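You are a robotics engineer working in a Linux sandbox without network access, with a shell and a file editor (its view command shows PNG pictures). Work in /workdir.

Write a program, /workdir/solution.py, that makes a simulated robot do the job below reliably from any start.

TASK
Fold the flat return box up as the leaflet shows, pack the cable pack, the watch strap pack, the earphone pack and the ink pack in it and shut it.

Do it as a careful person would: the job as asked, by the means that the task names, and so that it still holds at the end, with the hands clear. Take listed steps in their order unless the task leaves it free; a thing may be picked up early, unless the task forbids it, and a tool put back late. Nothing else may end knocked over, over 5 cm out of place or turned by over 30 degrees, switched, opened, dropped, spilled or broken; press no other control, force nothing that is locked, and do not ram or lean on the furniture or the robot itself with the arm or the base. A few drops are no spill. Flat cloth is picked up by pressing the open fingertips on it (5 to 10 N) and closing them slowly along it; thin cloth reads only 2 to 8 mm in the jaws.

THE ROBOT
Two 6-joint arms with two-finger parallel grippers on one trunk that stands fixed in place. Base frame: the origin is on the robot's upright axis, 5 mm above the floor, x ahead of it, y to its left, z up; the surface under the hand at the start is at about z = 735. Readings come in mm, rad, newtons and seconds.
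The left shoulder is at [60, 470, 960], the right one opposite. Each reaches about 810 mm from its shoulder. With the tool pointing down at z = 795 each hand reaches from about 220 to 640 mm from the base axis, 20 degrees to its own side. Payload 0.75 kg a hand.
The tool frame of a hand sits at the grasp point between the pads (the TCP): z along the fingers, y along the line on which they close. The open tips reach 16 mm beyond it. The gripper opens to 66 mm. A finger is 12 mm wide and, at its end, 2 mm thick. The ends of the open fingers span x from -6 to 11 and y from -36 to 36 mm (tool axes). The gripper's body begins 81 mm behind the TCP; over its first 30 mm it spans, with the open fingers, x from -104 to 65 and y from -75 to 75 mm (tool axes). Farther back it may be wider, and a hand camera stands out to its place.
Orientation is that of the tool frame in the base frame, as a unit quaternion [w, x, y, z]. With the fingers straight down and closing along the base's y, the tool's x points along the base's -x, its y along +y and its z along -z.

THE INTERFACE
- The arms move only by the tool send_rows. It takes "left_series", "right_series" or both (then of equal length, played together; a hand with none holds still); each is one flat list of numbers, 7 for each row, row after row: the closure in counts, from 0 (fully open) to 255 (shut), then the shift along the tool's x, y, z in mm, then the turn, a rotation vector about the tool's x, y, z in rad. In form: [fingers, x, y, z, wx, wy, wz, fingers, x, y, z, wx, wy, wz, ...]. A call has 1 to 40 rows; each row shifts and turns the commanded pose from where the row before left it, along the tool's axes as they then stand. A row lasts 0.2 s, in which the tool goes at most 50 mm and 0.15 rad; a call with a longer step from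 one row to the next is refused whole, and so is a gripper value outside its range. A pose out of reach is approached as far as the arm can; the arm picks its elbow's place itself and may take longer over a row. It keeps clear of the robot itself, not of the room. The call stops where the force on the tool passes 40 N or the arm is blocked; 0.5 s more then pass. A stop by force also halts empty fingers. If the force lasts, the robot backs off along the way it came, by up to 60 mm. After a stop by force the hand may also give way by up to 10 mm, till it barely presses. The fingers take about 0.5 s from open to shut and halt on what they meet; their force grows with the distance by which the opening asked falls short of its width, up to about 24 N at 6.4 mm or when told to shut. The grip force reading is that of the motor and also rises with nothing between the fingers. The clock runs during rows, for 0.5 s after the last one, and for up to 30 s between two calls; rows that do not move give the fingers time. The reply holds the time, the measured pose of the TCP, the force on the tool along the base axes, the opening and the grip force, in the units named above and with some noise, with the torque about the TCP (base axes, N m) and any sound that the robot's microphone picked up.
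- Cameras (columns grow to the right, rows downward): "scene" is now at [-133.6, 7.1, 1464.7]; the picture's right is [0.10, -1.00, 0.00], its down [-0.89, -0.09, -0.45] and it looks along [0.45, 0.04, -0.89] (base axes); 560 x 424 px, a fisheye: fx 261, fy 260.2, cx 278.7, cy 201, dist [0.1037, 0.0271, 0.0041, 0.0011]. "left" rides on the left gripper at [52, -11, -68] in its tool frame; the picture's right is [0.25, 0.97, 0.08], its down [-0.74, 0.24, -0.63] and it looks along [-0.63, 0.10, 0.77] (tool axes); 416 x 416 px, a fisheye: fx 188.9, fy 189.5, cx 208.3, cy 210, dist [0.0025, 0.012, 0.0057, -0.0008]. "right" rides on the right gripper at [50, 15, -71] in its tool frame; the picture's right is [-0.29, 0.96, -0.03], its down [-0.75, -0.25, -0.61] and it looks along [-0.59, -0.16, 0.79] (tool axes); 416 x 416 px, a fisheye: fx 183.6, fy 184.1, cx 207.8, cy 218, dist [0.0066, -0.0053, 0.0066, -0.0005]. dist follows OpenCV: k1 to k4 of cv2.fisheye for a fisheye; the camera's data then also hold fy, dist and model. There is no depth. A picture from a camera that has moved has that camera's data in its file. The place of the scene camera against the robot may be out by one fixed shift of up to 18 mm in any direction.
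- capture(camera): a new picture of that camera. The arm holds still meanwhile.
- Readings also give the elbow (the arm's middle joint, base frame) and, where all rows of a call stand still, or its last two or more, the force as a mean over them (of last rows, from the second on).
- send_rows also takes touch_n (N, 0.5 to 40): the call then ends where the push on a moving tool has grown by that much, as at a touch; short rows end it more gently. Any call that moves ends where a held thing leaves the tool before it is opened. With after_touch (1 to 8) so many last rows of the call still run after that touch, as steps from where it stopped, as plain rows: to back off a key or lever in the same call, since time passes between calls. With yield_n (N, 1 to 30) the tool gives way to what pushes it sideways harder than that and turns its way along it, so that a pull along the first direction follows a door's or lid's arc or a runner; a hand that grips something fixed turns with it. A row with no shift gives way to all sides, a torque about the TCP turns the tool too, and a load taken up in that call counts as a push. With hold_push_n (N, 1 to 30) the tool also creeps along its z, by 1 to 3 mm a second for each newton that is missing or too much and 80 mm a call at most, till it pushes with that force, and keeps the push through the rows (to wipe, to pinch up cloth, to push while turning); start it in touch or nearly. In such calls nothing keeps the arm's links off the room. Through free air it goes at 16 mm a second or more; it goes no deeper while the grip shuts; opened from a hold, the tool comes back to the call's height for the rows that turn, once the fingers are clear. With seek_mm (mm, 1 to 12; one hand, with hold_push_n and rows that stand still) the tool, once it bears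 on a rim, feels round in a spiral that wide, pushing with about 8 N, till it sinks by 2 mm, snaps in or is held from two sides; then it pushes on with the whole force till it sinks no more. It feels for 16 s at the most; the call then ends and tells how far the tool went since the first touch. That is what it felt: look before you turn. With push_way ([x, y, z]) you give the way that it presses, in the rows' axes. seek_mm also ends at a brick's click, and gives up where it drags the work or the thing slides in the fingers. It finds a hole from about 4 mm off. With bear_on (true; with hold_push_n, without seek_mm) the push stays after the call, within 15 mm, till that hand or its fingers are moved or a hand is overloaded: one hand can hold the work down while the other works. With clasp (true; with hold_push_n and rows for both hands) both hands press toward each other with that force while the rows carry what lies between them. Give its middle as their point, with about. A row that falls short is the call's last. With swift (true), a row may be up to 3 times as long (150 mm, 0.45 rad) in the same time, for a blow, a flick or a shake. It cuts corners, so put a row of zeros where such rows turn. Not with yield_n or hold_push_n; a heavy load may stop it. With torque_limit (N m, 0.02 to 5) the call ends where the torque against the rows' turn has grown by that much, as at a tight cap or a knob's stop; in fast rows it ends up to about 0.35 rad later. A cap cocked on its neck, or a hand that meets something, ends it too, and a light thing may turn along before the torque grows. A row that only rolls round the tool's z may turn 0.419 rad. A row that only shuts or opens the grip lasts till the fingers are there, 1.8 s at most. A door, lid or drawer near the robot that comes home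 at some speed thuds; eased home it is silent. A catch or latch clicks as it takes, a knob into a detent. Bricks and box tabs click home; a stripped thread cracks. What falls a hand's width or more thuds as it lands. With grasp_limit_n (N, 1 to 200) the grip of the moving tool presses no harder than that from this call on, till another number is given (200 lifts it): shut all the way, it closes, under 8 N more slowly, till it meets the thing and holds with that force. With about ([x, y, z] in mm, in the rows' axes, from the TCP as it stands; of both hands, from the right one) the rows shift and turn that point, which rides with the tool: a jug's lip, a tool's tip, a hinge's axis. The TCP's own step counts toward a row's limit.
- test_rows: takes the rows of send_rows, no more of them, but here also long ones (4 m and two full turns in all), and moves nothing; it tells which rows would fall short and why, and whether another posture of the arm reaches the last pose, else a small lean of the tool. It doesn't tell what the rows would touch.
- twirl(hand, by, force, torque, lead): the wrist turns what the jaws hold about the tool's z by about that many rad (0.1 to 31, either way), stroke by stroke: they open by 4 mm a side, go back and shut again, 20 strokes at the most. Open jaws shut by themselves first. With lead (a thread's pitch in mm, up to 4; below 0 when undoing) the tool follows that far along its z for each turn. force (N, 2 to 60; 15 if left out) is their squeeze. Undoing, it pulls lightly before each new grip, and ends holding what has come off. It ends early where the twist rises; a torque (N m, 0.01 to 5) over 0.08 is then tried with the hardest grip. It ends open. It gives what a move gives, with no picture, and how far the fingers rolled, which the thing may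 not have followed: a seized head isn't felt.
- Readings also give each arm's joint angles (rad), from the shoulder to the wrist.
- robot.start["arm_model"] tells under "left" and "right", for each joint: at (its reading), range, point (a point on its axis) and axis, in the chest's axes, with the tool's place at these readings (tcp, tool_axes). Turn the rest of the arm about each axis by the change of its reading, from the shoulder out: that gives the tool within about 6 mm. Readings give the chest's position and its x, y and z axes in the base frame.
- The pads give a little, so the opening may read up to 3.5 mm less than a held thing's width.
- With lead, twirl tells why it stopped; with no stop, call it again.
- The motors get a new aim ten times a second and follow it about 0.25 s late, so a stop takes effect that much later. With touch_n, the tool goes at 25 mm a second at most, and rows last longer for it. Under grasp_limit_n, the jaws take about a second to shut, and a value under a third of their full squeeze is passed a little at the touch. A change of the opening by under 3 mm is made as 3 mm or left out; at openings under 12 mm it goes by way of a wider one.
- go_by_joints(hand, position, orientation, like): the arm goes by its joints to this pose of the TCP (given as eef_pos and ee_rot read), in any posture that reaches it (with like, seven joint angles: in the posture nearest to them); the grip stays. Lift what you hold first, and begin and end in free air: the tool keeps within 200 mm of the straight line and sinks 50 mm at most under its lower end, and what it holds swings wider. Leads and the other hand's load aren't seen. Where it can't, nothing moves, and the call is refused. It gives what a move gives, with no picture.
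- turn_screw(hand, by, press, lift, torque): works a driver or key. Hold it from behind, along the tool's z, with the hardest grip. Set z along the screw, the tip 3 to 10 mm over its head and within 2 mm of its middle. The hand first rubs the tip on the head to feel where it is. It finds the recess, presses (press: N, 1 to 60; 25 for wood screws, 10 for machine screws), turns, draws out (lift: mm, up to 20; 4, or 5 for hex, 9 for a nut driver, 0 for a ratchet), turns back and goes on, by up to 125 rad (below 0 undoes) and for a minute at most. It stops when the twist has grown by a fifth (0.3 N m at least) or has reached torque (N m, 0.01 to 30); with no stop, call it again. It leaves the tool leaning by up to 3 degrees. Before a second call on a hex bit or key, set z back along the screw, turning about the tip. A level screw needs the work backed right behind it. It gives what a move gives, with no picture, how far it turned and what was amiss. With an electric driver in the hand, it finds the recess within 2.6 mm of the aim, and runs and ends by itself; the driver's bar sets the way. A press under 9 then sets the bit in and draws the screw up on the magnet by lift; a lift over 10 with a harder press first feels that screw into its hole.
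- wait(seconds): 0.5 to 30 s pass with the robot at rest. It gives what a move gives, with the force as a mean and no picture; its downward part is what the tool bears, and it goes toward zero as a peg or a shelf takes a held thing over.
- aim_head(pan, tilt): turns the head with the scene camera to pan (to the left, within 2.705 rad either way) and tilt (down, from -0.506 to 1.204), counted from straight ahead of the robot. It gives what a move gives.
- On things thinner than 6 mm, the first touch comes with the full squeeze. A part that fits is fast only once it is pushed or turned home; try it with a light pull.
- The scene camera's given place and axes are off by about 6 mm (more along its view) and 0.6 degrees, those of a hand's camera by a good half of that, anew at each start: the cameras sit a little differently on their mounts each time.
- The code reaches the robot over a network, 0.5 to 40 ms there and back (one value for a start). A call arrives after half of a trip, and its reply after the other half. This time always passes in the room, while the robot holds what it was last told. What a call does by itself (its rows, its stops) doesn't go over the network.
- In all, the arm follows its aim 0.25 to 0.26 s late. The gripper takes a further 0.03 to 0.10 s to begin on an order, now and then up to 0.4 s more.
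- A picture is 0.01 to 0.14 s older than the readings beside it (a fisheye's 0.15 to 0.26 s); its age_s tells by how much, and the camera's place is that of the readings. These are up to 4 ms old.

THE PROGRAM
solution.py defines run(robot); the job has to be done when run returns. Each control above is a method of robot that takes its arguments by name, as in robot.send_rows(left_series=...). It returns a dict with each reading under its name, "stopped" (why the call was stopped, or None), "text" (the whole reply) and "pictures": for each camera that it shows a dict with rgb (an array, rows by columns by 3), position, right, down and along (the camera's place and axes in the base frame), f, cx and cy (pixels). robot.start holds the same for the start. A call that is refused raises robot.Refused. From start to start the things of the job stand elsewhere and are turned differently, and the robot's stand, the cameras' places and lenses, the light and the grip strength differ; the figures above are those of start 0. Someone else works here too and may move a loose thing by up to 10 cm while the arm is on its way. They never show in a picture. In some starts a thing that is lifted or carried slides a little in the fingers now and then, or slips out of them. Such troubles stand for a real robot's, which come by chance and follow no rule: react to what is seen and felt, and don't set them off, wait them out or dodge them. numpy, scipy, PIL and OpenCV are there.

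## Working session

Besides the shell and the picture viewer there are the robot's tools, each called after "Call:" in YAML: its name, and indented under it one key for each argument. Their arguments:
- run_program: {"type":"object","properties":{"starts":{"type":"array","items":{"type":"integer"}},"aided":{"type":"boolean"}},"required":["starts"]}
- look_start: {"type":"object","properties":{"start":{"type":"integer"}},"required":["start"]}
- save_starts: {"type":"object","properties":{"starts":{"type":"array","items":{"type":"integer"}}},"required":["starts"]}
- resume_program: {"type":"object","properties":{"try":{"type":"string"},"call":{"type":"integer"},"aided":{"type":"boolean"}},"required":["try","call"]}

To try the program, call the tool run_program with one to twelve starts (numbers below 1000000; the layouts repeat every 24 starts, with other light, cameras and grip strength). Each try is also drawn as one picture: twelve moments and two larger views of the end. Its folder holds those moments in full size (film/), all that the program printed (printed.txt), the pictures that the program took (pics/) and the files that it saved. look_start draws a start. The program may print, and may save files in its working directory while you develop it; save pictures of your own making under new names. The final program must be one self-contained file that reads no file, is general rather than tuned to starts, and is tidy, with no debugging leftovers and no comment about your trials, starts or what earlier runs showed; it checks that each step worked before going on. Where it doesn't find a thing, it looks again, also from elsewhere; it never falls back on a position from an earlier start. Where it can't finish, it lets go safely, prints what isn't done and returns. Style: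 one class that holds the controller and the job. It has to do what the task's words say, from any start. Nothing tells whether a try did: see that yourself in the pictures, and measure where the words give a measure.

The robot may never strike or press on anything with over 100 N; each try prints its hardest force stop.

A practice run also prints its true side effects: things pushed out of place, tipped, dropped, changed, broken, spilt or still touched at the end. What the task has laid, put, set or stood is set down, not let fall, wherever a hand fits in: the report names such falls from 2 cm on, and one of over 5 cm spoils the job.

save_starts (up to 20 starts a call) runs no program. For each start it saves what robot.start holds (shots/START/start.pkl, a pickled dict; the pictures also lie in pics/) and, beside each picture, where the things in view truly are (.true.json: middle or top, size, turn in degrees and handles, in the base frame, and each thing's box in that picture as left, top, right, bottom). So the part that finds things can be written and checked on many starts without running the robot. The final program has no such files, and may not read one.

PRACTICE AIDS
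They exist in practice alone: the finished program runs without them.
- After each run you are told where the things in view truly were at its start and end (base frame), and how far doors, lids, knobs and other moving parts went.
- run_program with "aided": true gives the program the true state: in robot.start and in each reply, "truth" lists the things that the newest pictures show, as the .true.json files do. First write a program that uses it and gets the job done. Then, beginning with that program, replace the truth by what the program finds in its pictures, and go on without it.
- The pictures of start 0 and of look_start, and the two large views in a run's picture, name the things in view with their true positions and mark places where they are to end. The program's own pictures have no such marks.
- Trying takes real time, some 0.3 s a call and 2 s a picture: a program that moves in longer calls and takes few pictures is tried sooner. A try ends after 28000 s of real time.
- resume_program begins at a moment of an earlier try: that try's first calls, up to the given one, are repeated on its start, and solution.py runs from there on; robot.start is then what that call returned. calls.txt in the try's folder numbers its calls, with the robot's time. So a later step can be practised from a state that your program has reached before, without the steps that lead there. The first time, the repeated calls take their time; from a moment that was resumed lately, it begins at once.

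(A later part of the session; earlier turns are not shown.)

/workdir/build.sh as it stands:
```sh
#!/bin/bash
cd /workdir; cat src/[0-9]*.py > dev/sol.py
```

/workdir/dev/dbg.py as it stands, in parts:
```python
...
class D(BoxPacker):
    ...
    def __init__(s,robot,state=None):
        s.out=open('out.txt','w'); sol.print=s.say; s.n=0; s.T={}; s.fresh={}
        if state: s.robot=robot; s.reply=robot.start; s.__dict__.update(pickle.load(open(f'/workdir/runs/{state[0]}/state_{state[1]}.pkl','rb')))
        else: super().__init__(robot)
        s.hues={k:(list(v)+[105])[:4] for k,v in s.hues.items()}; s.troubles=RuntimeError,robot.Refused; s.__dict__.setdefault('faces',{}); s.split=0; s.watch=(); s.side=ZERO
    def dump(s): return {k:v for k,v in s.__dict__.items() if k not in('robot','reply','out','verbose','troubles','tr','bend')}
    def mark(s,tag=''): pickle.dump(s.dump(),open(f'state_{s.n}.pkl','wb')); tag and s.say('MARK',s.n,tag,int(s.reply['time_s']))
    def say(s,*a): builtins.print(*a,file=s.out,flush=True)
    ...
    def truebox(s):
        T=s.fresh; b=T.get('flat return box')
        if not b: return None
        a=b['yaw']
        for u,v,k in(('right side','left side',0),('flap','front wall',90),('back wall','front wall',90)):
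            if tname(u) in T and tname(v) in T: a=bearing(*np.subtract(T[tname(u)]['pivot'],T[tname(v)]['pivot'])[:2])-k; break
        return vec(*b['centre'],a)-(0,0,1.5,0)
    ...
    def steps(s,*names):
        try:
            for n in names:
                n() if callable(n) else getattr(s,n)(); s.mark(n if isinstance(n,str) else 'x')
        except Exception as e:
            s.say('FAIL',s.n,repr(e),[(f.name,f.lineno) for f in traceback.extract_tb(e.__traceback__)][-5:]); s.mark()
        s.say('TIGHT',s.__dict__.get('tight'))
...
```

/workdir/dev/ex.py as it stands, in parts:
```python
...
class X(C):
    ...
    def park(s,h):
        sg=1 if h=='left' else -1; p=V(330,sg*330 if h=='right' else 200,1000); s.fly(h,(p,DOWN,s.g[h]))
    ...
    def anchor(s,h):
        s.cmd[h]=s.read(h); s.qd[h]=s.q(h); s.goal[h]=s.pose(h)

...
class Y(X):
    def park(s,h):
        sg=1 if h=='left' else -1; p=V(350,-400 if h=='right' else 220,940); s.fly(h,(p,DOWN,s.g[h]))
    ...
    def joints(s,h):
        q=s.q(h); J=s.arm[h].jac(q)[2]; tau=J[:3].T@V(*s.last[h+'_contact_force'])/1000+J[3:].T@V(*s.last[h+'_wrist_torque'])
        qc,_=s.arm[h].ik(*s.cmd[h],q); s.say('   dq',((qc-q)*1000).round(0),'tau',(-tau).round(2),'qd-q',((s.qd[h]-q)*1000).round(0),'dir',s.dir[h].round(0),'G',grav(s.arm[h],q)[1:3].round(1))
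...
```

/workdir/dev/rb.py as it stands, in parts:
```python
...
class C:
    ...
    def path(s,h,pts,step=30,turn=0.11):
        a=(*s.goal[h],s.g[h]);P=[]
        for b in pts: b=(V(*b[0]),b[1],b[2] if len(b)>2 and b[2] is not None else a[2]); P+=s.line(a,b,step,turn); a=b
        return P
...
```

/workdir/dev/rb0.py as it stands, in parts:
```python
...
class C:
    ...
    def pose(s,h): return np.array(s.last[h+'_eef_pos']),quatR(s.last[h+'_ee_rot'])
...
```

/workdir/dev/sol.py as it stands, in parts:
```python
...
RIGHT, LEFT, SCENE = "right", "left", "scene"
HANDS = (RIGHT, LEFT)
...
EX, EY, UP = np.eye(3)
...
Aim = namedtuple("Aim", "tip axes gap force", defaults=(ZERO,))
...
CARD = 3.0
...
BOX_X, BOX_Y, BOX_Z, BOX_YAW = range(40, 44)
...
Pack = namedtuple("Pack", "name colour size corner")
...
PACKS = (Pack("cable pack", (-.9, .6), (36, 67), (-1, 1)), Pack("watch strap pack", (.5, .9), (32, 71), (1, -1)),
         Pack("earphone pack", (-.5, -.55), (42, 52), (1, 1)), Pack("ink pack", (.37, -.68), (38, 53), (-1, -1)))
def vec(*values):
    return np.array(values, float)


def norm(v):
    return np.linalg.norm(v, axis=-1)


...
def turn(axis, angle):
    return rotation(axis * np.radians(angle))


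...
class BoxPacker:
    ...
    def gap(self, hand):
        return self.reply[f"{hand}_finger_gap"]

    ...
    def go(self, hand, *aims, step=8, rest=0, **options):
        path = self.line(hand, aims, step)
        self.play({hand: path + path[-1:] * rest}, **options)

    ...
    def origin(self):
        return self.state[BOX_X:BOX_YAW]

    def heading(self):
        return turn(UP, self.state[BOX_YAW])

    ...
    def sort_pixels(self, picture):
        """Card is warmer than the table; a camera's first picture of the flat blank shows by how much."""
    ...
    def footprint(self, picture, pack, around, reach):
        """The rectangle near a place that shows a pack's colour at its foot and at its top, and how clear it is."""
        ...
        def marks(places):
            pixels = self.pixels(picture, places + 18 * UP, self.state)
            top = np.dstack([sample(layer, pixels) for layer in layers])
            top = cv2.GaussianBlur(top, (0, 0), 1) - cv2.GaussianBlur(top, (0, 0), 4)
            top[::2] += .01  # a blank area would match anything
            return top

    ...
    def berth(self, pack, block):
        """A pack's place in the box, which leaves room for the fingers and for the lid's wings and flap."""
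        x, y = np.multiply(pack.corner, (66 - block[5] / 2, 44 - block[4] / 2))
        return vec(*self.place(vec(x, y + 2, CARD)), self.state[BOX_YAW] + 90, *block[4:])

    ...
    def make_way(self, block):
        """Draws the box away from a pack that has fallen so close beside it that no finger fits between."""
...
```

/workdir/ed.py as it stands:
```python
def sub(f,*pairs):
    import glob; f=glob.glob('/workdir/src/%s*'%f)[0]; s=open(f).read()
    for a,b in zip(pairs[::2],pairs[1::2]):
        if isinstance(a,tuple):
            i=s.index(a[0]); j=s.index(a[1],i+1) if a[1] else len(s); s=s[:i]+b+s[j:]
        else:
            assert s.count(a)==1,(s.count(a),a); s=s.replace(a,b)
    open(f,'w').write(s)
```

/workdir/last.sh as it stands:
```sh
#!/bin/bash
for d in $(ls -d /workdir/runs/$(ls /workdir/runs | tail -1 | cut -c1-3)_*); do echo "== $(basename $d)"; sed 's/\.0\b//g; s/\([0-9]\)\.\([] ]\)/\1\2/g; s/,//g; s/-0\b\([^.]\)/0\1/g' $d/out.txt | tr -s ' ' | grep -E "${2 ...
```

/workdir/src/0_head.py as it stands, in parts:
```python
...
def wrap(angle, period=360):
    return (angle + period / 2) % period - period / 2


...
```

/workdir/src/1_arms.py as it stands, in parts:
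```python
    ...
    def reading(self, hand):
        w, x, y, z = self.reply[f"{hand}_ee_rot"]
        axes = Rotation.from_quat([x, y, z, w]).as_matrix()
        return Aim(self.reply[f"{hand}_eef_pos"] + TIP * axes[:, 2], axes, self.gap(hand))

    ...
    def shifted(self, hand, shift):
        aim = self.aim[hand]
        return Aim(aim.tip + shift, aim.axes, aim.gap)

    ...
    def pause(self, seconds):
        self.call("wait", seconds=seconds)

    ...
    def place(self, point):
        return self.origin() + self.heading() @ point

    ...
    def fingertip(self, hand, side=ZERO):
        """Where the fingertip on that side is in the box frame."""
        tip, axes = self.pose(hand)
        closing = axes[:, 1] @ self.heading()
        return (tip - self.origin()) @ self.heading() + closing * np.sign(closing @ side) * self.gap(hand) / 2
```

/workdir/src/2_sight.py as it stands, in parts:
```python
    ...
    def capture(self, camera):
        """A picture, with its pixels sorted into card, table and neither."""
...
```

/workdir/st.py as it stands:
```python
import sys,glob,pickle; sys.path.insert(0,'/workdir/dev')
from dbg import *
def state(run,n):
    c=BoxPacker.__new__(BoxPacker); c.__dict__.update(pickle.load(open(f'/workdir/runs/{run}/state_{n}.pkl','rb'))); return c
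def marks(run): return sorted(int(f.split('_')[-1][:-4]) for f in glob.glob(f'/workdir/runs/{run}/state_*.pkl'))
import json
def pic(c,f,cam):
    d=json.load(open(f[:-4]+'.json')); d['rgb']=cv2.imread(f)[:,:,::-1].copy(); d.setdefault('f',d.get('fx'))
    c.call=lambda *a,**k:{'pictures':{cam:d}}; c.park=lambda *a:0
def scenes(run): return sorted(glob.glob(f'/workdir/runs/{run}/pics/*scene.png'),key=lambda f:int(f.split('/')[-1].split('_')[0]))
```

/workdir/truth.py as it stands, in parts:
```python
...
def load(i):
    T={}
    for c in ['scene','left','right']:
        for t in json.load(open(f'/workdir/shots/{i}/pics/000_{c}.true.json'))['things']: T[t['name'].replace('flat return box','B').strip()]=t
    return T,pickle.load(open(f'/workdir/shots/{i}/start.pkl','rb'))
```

Call:
resume_program:
  try: "154_start170"
  call: 493
  aided: true

```text
start 170: the program ran to its end; ended at 1080 s after 26 calls; force stops 0; side effects: goods tray was pushed out of place; flat box lid is still touched; picture: runs/155_start170/film.png
truly, at the start (base frame, mm): flat return box middle [451.0, -268.0, 745.0], turned -133.0 degrees; cable pack middle [393.0, -22.0, 756.0], turned -171.0 degrees; flat return box inside top [452.0, -269.0, 747.0], turned -133.0 degrees; watch strap pack middle [329.0, 12.0, 756.0], turned 2.0 degrees; earphone pack middle [486.0, 44.0, 758.0], turned 75.0 degrees; ink pack middle [422.0, 102.0, 757.0], turned 129.0 degrees; flat return box front wall middle [384.0, -206.0, 745.0], turned to -0.0 degrees (shut 90.0, open 0.0); flat return box wall top middle [364.0, -189.0, 745.0], turned to -0.0 degrees (shut 90.0, open 0.0); flat return box inner wall middle [346.0, -171.0, 745.0], turned to 0.0 degrees (shut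 90.0, open 0.0); flat return box right front ear middle [308.0, -285.0, 745.0], turned to -0.0 degrees (shut 90.0, open 0.0); flat return box right side middle [377.0, -349.0, 745.0], turned to 0.0 degrees (shut 90.0, open 0.0); flat return box left front ear middle [455.0, -124.0, 745.0], turned to -0.0 degrees (shut 90.0, open 0.0); flat return box left side middle [525.0, -188.0, 745.0], turned to 0.0 degrees (shut 90.0, open 0.0); flat return box back wall middle [519.0, -330.0, 745.0], turned to -0.0 degrees (shut 90.0, open 0.0); goods tray middle [404.0, 31.0, 750.0], turned 125.0 degrees; flat return box right back ear middle [445.0, -410.0, 745.0], turned to 0.0 degrees (shut 90.0, open 0.0)
truly, at the end (base frame, mm): flat return box middle [327.0, -152.0, 745.0], turned -173.0 degrees; cable pack middle [374.0, -174.0, 756.0], turned -83.0 degrees; flat return box inside top [327.0, -154.0, 747.0], turned -173.0 degrees; watch strap pack middle [291.0, -131.0, 755.0], turned 97.0 degrees; earphone pack middle [292.0, -181.0, 757.0], turned 97.0 degrees; ink pack middle [367.0, -124.0, 756.0], turned 99.0 degrees; flat return box wall top middle [318.0, -87.0, 791.0], turned to 78.6 degrees (shut 90.0, open 0.0); flat return box lid middle [328.0, -158.0, 803.0], turned to 78.2 degrees (shut 90.0, open 0.0); flat return box lid flap middle [320.0, -95.0, 797.0], turned to 97.2 degrees (shut 90.0, open 0.0); flat return box back wall middle [336.0, -221.0, 768.0], turned to 90.6 degrees (shut 90.0, open 0.0); flat return box front wall middle [318.0, -84.0, 768.0], turned to 89.5 degrees (shut 90.0, open 0.0); flat return box inner wall middle [319.0, -91.0, 770.0], turned to 100.3 degrees (shut 90.0, open 0.0); flat return box left front ear middle [376.0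, -79.0, 768.0], turned to 89.6 degrees (shut 90.0, open 0.0); flat return box right back ear middle [275.0, -225.0, 768.0], turned to 90.1 degrees (shut 90.0, open 0.0); flat return box right front ear middle [261.0, -95.0, 768.0], turned to 89.6 degrees (shut 90.0, open 0.0); flat return box right lid wing middle [247.0, -163.0, 787.0], turned to 95.9 degrees (shut 90.0, open 0.0)
truly, parts that move: flat return box front wall turns from 90 (shut) to 0 (open) degrees: -0 at the start, -0.1 to 90.7 on the way, 89.5 at the end; flat return box wall top turns from 90 (shut) to 0 (open) degrees: -0 at the start, -0 to 86.2 on the way, 78.6 at the end; flat return box inner wall turns from 90 (shut) to 0 (open) degrees: 0 at the start, -0.1 to 126.2 on the way, 100.3 at the end; flat return box right front ear turns from 90 (shut) to 0 (open) degrees: -0 at the start, -29 to 153.4 on the way, 89.6 at the end; flat return box right side turns from 90 (shut) to 0 (open) degrees: 0 at the start, 0 to 148.6 on the way, 90.5 at the end; flat return box left front ear turns from 90 (shut) to 0 (open) degrees: -0 at the start, -28.3 to 151.6 on the way, 89.6 at the end; flat return box left side turns from 90 (shut) to 0 (open) degrees: 0 at the start, 0 to 146.8 on the way, 89.4 at the end; flat return box back wall turns from 90 (shut) to 0 (open) degrees: -0 at the start, -1.2 to 90.6 on the way, 90.6 at the end
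```

```bash
cd /workdir && ./last.sh 50 | cut -c1-150
```

```text
== 155_start170
MARK 493 x 1033
495 1036s [ 323 -155 -172] e -3 -1 0 182/0 wt=85(79) iw=95(100) lfe=84(90) rw=92(96)
MARK 495 survey 1036
 496 send r [ 23.4 279.5 217.9] e [0 -2 1] g 66 0 F [-4 1 0] bw39 lid0 flap58 lw98 rw96 [-3 -1 -1]
 497 send l [ 0.2 -85.4 39 ] e [0 2 1] g 0 23 F [ 2 -3 2] bw? lid? flap58 lw? rw? [-3 -1 -1]
 500 send l [ 0.1 -74.3 36.7] e [ 0 -2 -1] g 0 22 F [ 1 -4 1] bw? lid? flap58 lw? rw? [-3 1 -1]
 501 send r [ -1.8 230.2 86.9] e [-2 0 1] g 66 0 F [ 2 -1 1] bw? lid0 flap58 lw? rw96 [-3 1 -1]
 504 send r [-1.9 47.1 95.1] e [-2 6 1] g 65.8 0 F [3 4 3] bw91 lid26 flap? lw98 rw? [-3 1 0]
 505 send r [-3.6 18.3 75.8] e [-3 4 3] g 65.8 0 F [-1 2 -2] bw91 lid61 flap58 lw? rw? [-4 1 -1]
 506 send r [-1.3 15.1 73 ] e [-4 4 2] g 66 0 F [-2 2 3] bw91 lid64 flap58 lw? rw? [-2 1 -1]
 507 send r [-1.2 14.8 72.2] e [-4 4 2] g 66 0 F [-4 1 2] bw90 lid65 flap58 lw? rw? [-2 1 -1]
 508 send r [ 0.1 14.9 72.4] e [-4 4 2] g 65.8 0 F [-3 0 -2] bw90 lid65 flap58 lw? rw? [-1 1 -1]
 509 send l [ 1.9 -78 93.9] e [ 2 -3 1] g 0 23 F [ 3 -4 1] bw91 lid64 flap58 lw98 rw96 [-1 0 -1]
 512 send r [ 1.4 14 72.7] e [-3 4 2] g 66 0 F [0 3 0] bw90 lid66 flap112 lw? rw? [-1 0 -1]
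 512 send l [ -6.3 -54.4 71.3] e [-6 -2 -3] g 0 22 F [ 2 -8 2] bw90 lid66 flap112 lw? rw? [-1 0 -1]
 513 send r [ 1 14 72.9] e [-2 4 2] g 66 0 F [3 5 3] bw90 lid66 flap116 lw? rw? [-1 0 -1]
 513 send l [ -1.1 -52.3 74.9] e [-6 -2 -1] g 0 23 F [-4 2 -3] bw90 lid66 flap116 lw? rw? [-1 0 -1]
 514 send r [ 0.2 11.6 68.1] e [-2 4 3] g 65.8 0 F [ 1 3 -1] bw90 lid70 flap115 lw? rw? [-2 0 -1]
 514 send l [ -0.1 -54.7 61.1] e [-5 -2 -1] g 0 23 F [0 -2 1] bw90 lid70 flap115 lw? rw? [-2 0 -1]
 515 send r [-0.3 9.2 61.6] e [-2 4 2] g 65.8 0 F [3 2 5] bw90 lid76 flap115 lw? rw? [-2 0 -1]
 515 send l [ 0.1 -55.8 48.2] e [-5 -2 -3] g 0 23 F [ 2 -6 2] bw90 lid76 flap115 lw? rw? [-2 0 -1]
 516 send r [-0.5 8.2 59.5] e [-3 4 5] g 65.5 0 F [ 6 7 12] bw91 lid78 flap119 lw? rw? [-2 0 -1]
 517 send r [-1.3 7.1 59.5] e [-4 4 7] g 65.8 0 F [ 7 9 16] bw91 lid78 flap119 lw? rw? [-2 0 -1]
 518 send r [-1.4 7 59.6] e [-5 4 9] g 65.8 0 F [ 7 8 19] bw91 lid78 flap119 lw? rw? [-2 0 -1]
 519 send l [ 0 -88 59.9] e [0 2 2] g 0 22 F [-2 4 -3] bw91 lid78 flap97 lw? rw? [-2 -1 -1]
FAIL 519 RuntimeError("the flap doesn't go in") [('steps' 77) ('tuck_lid' 1494) ('require' 257)]
TIGHT None
```

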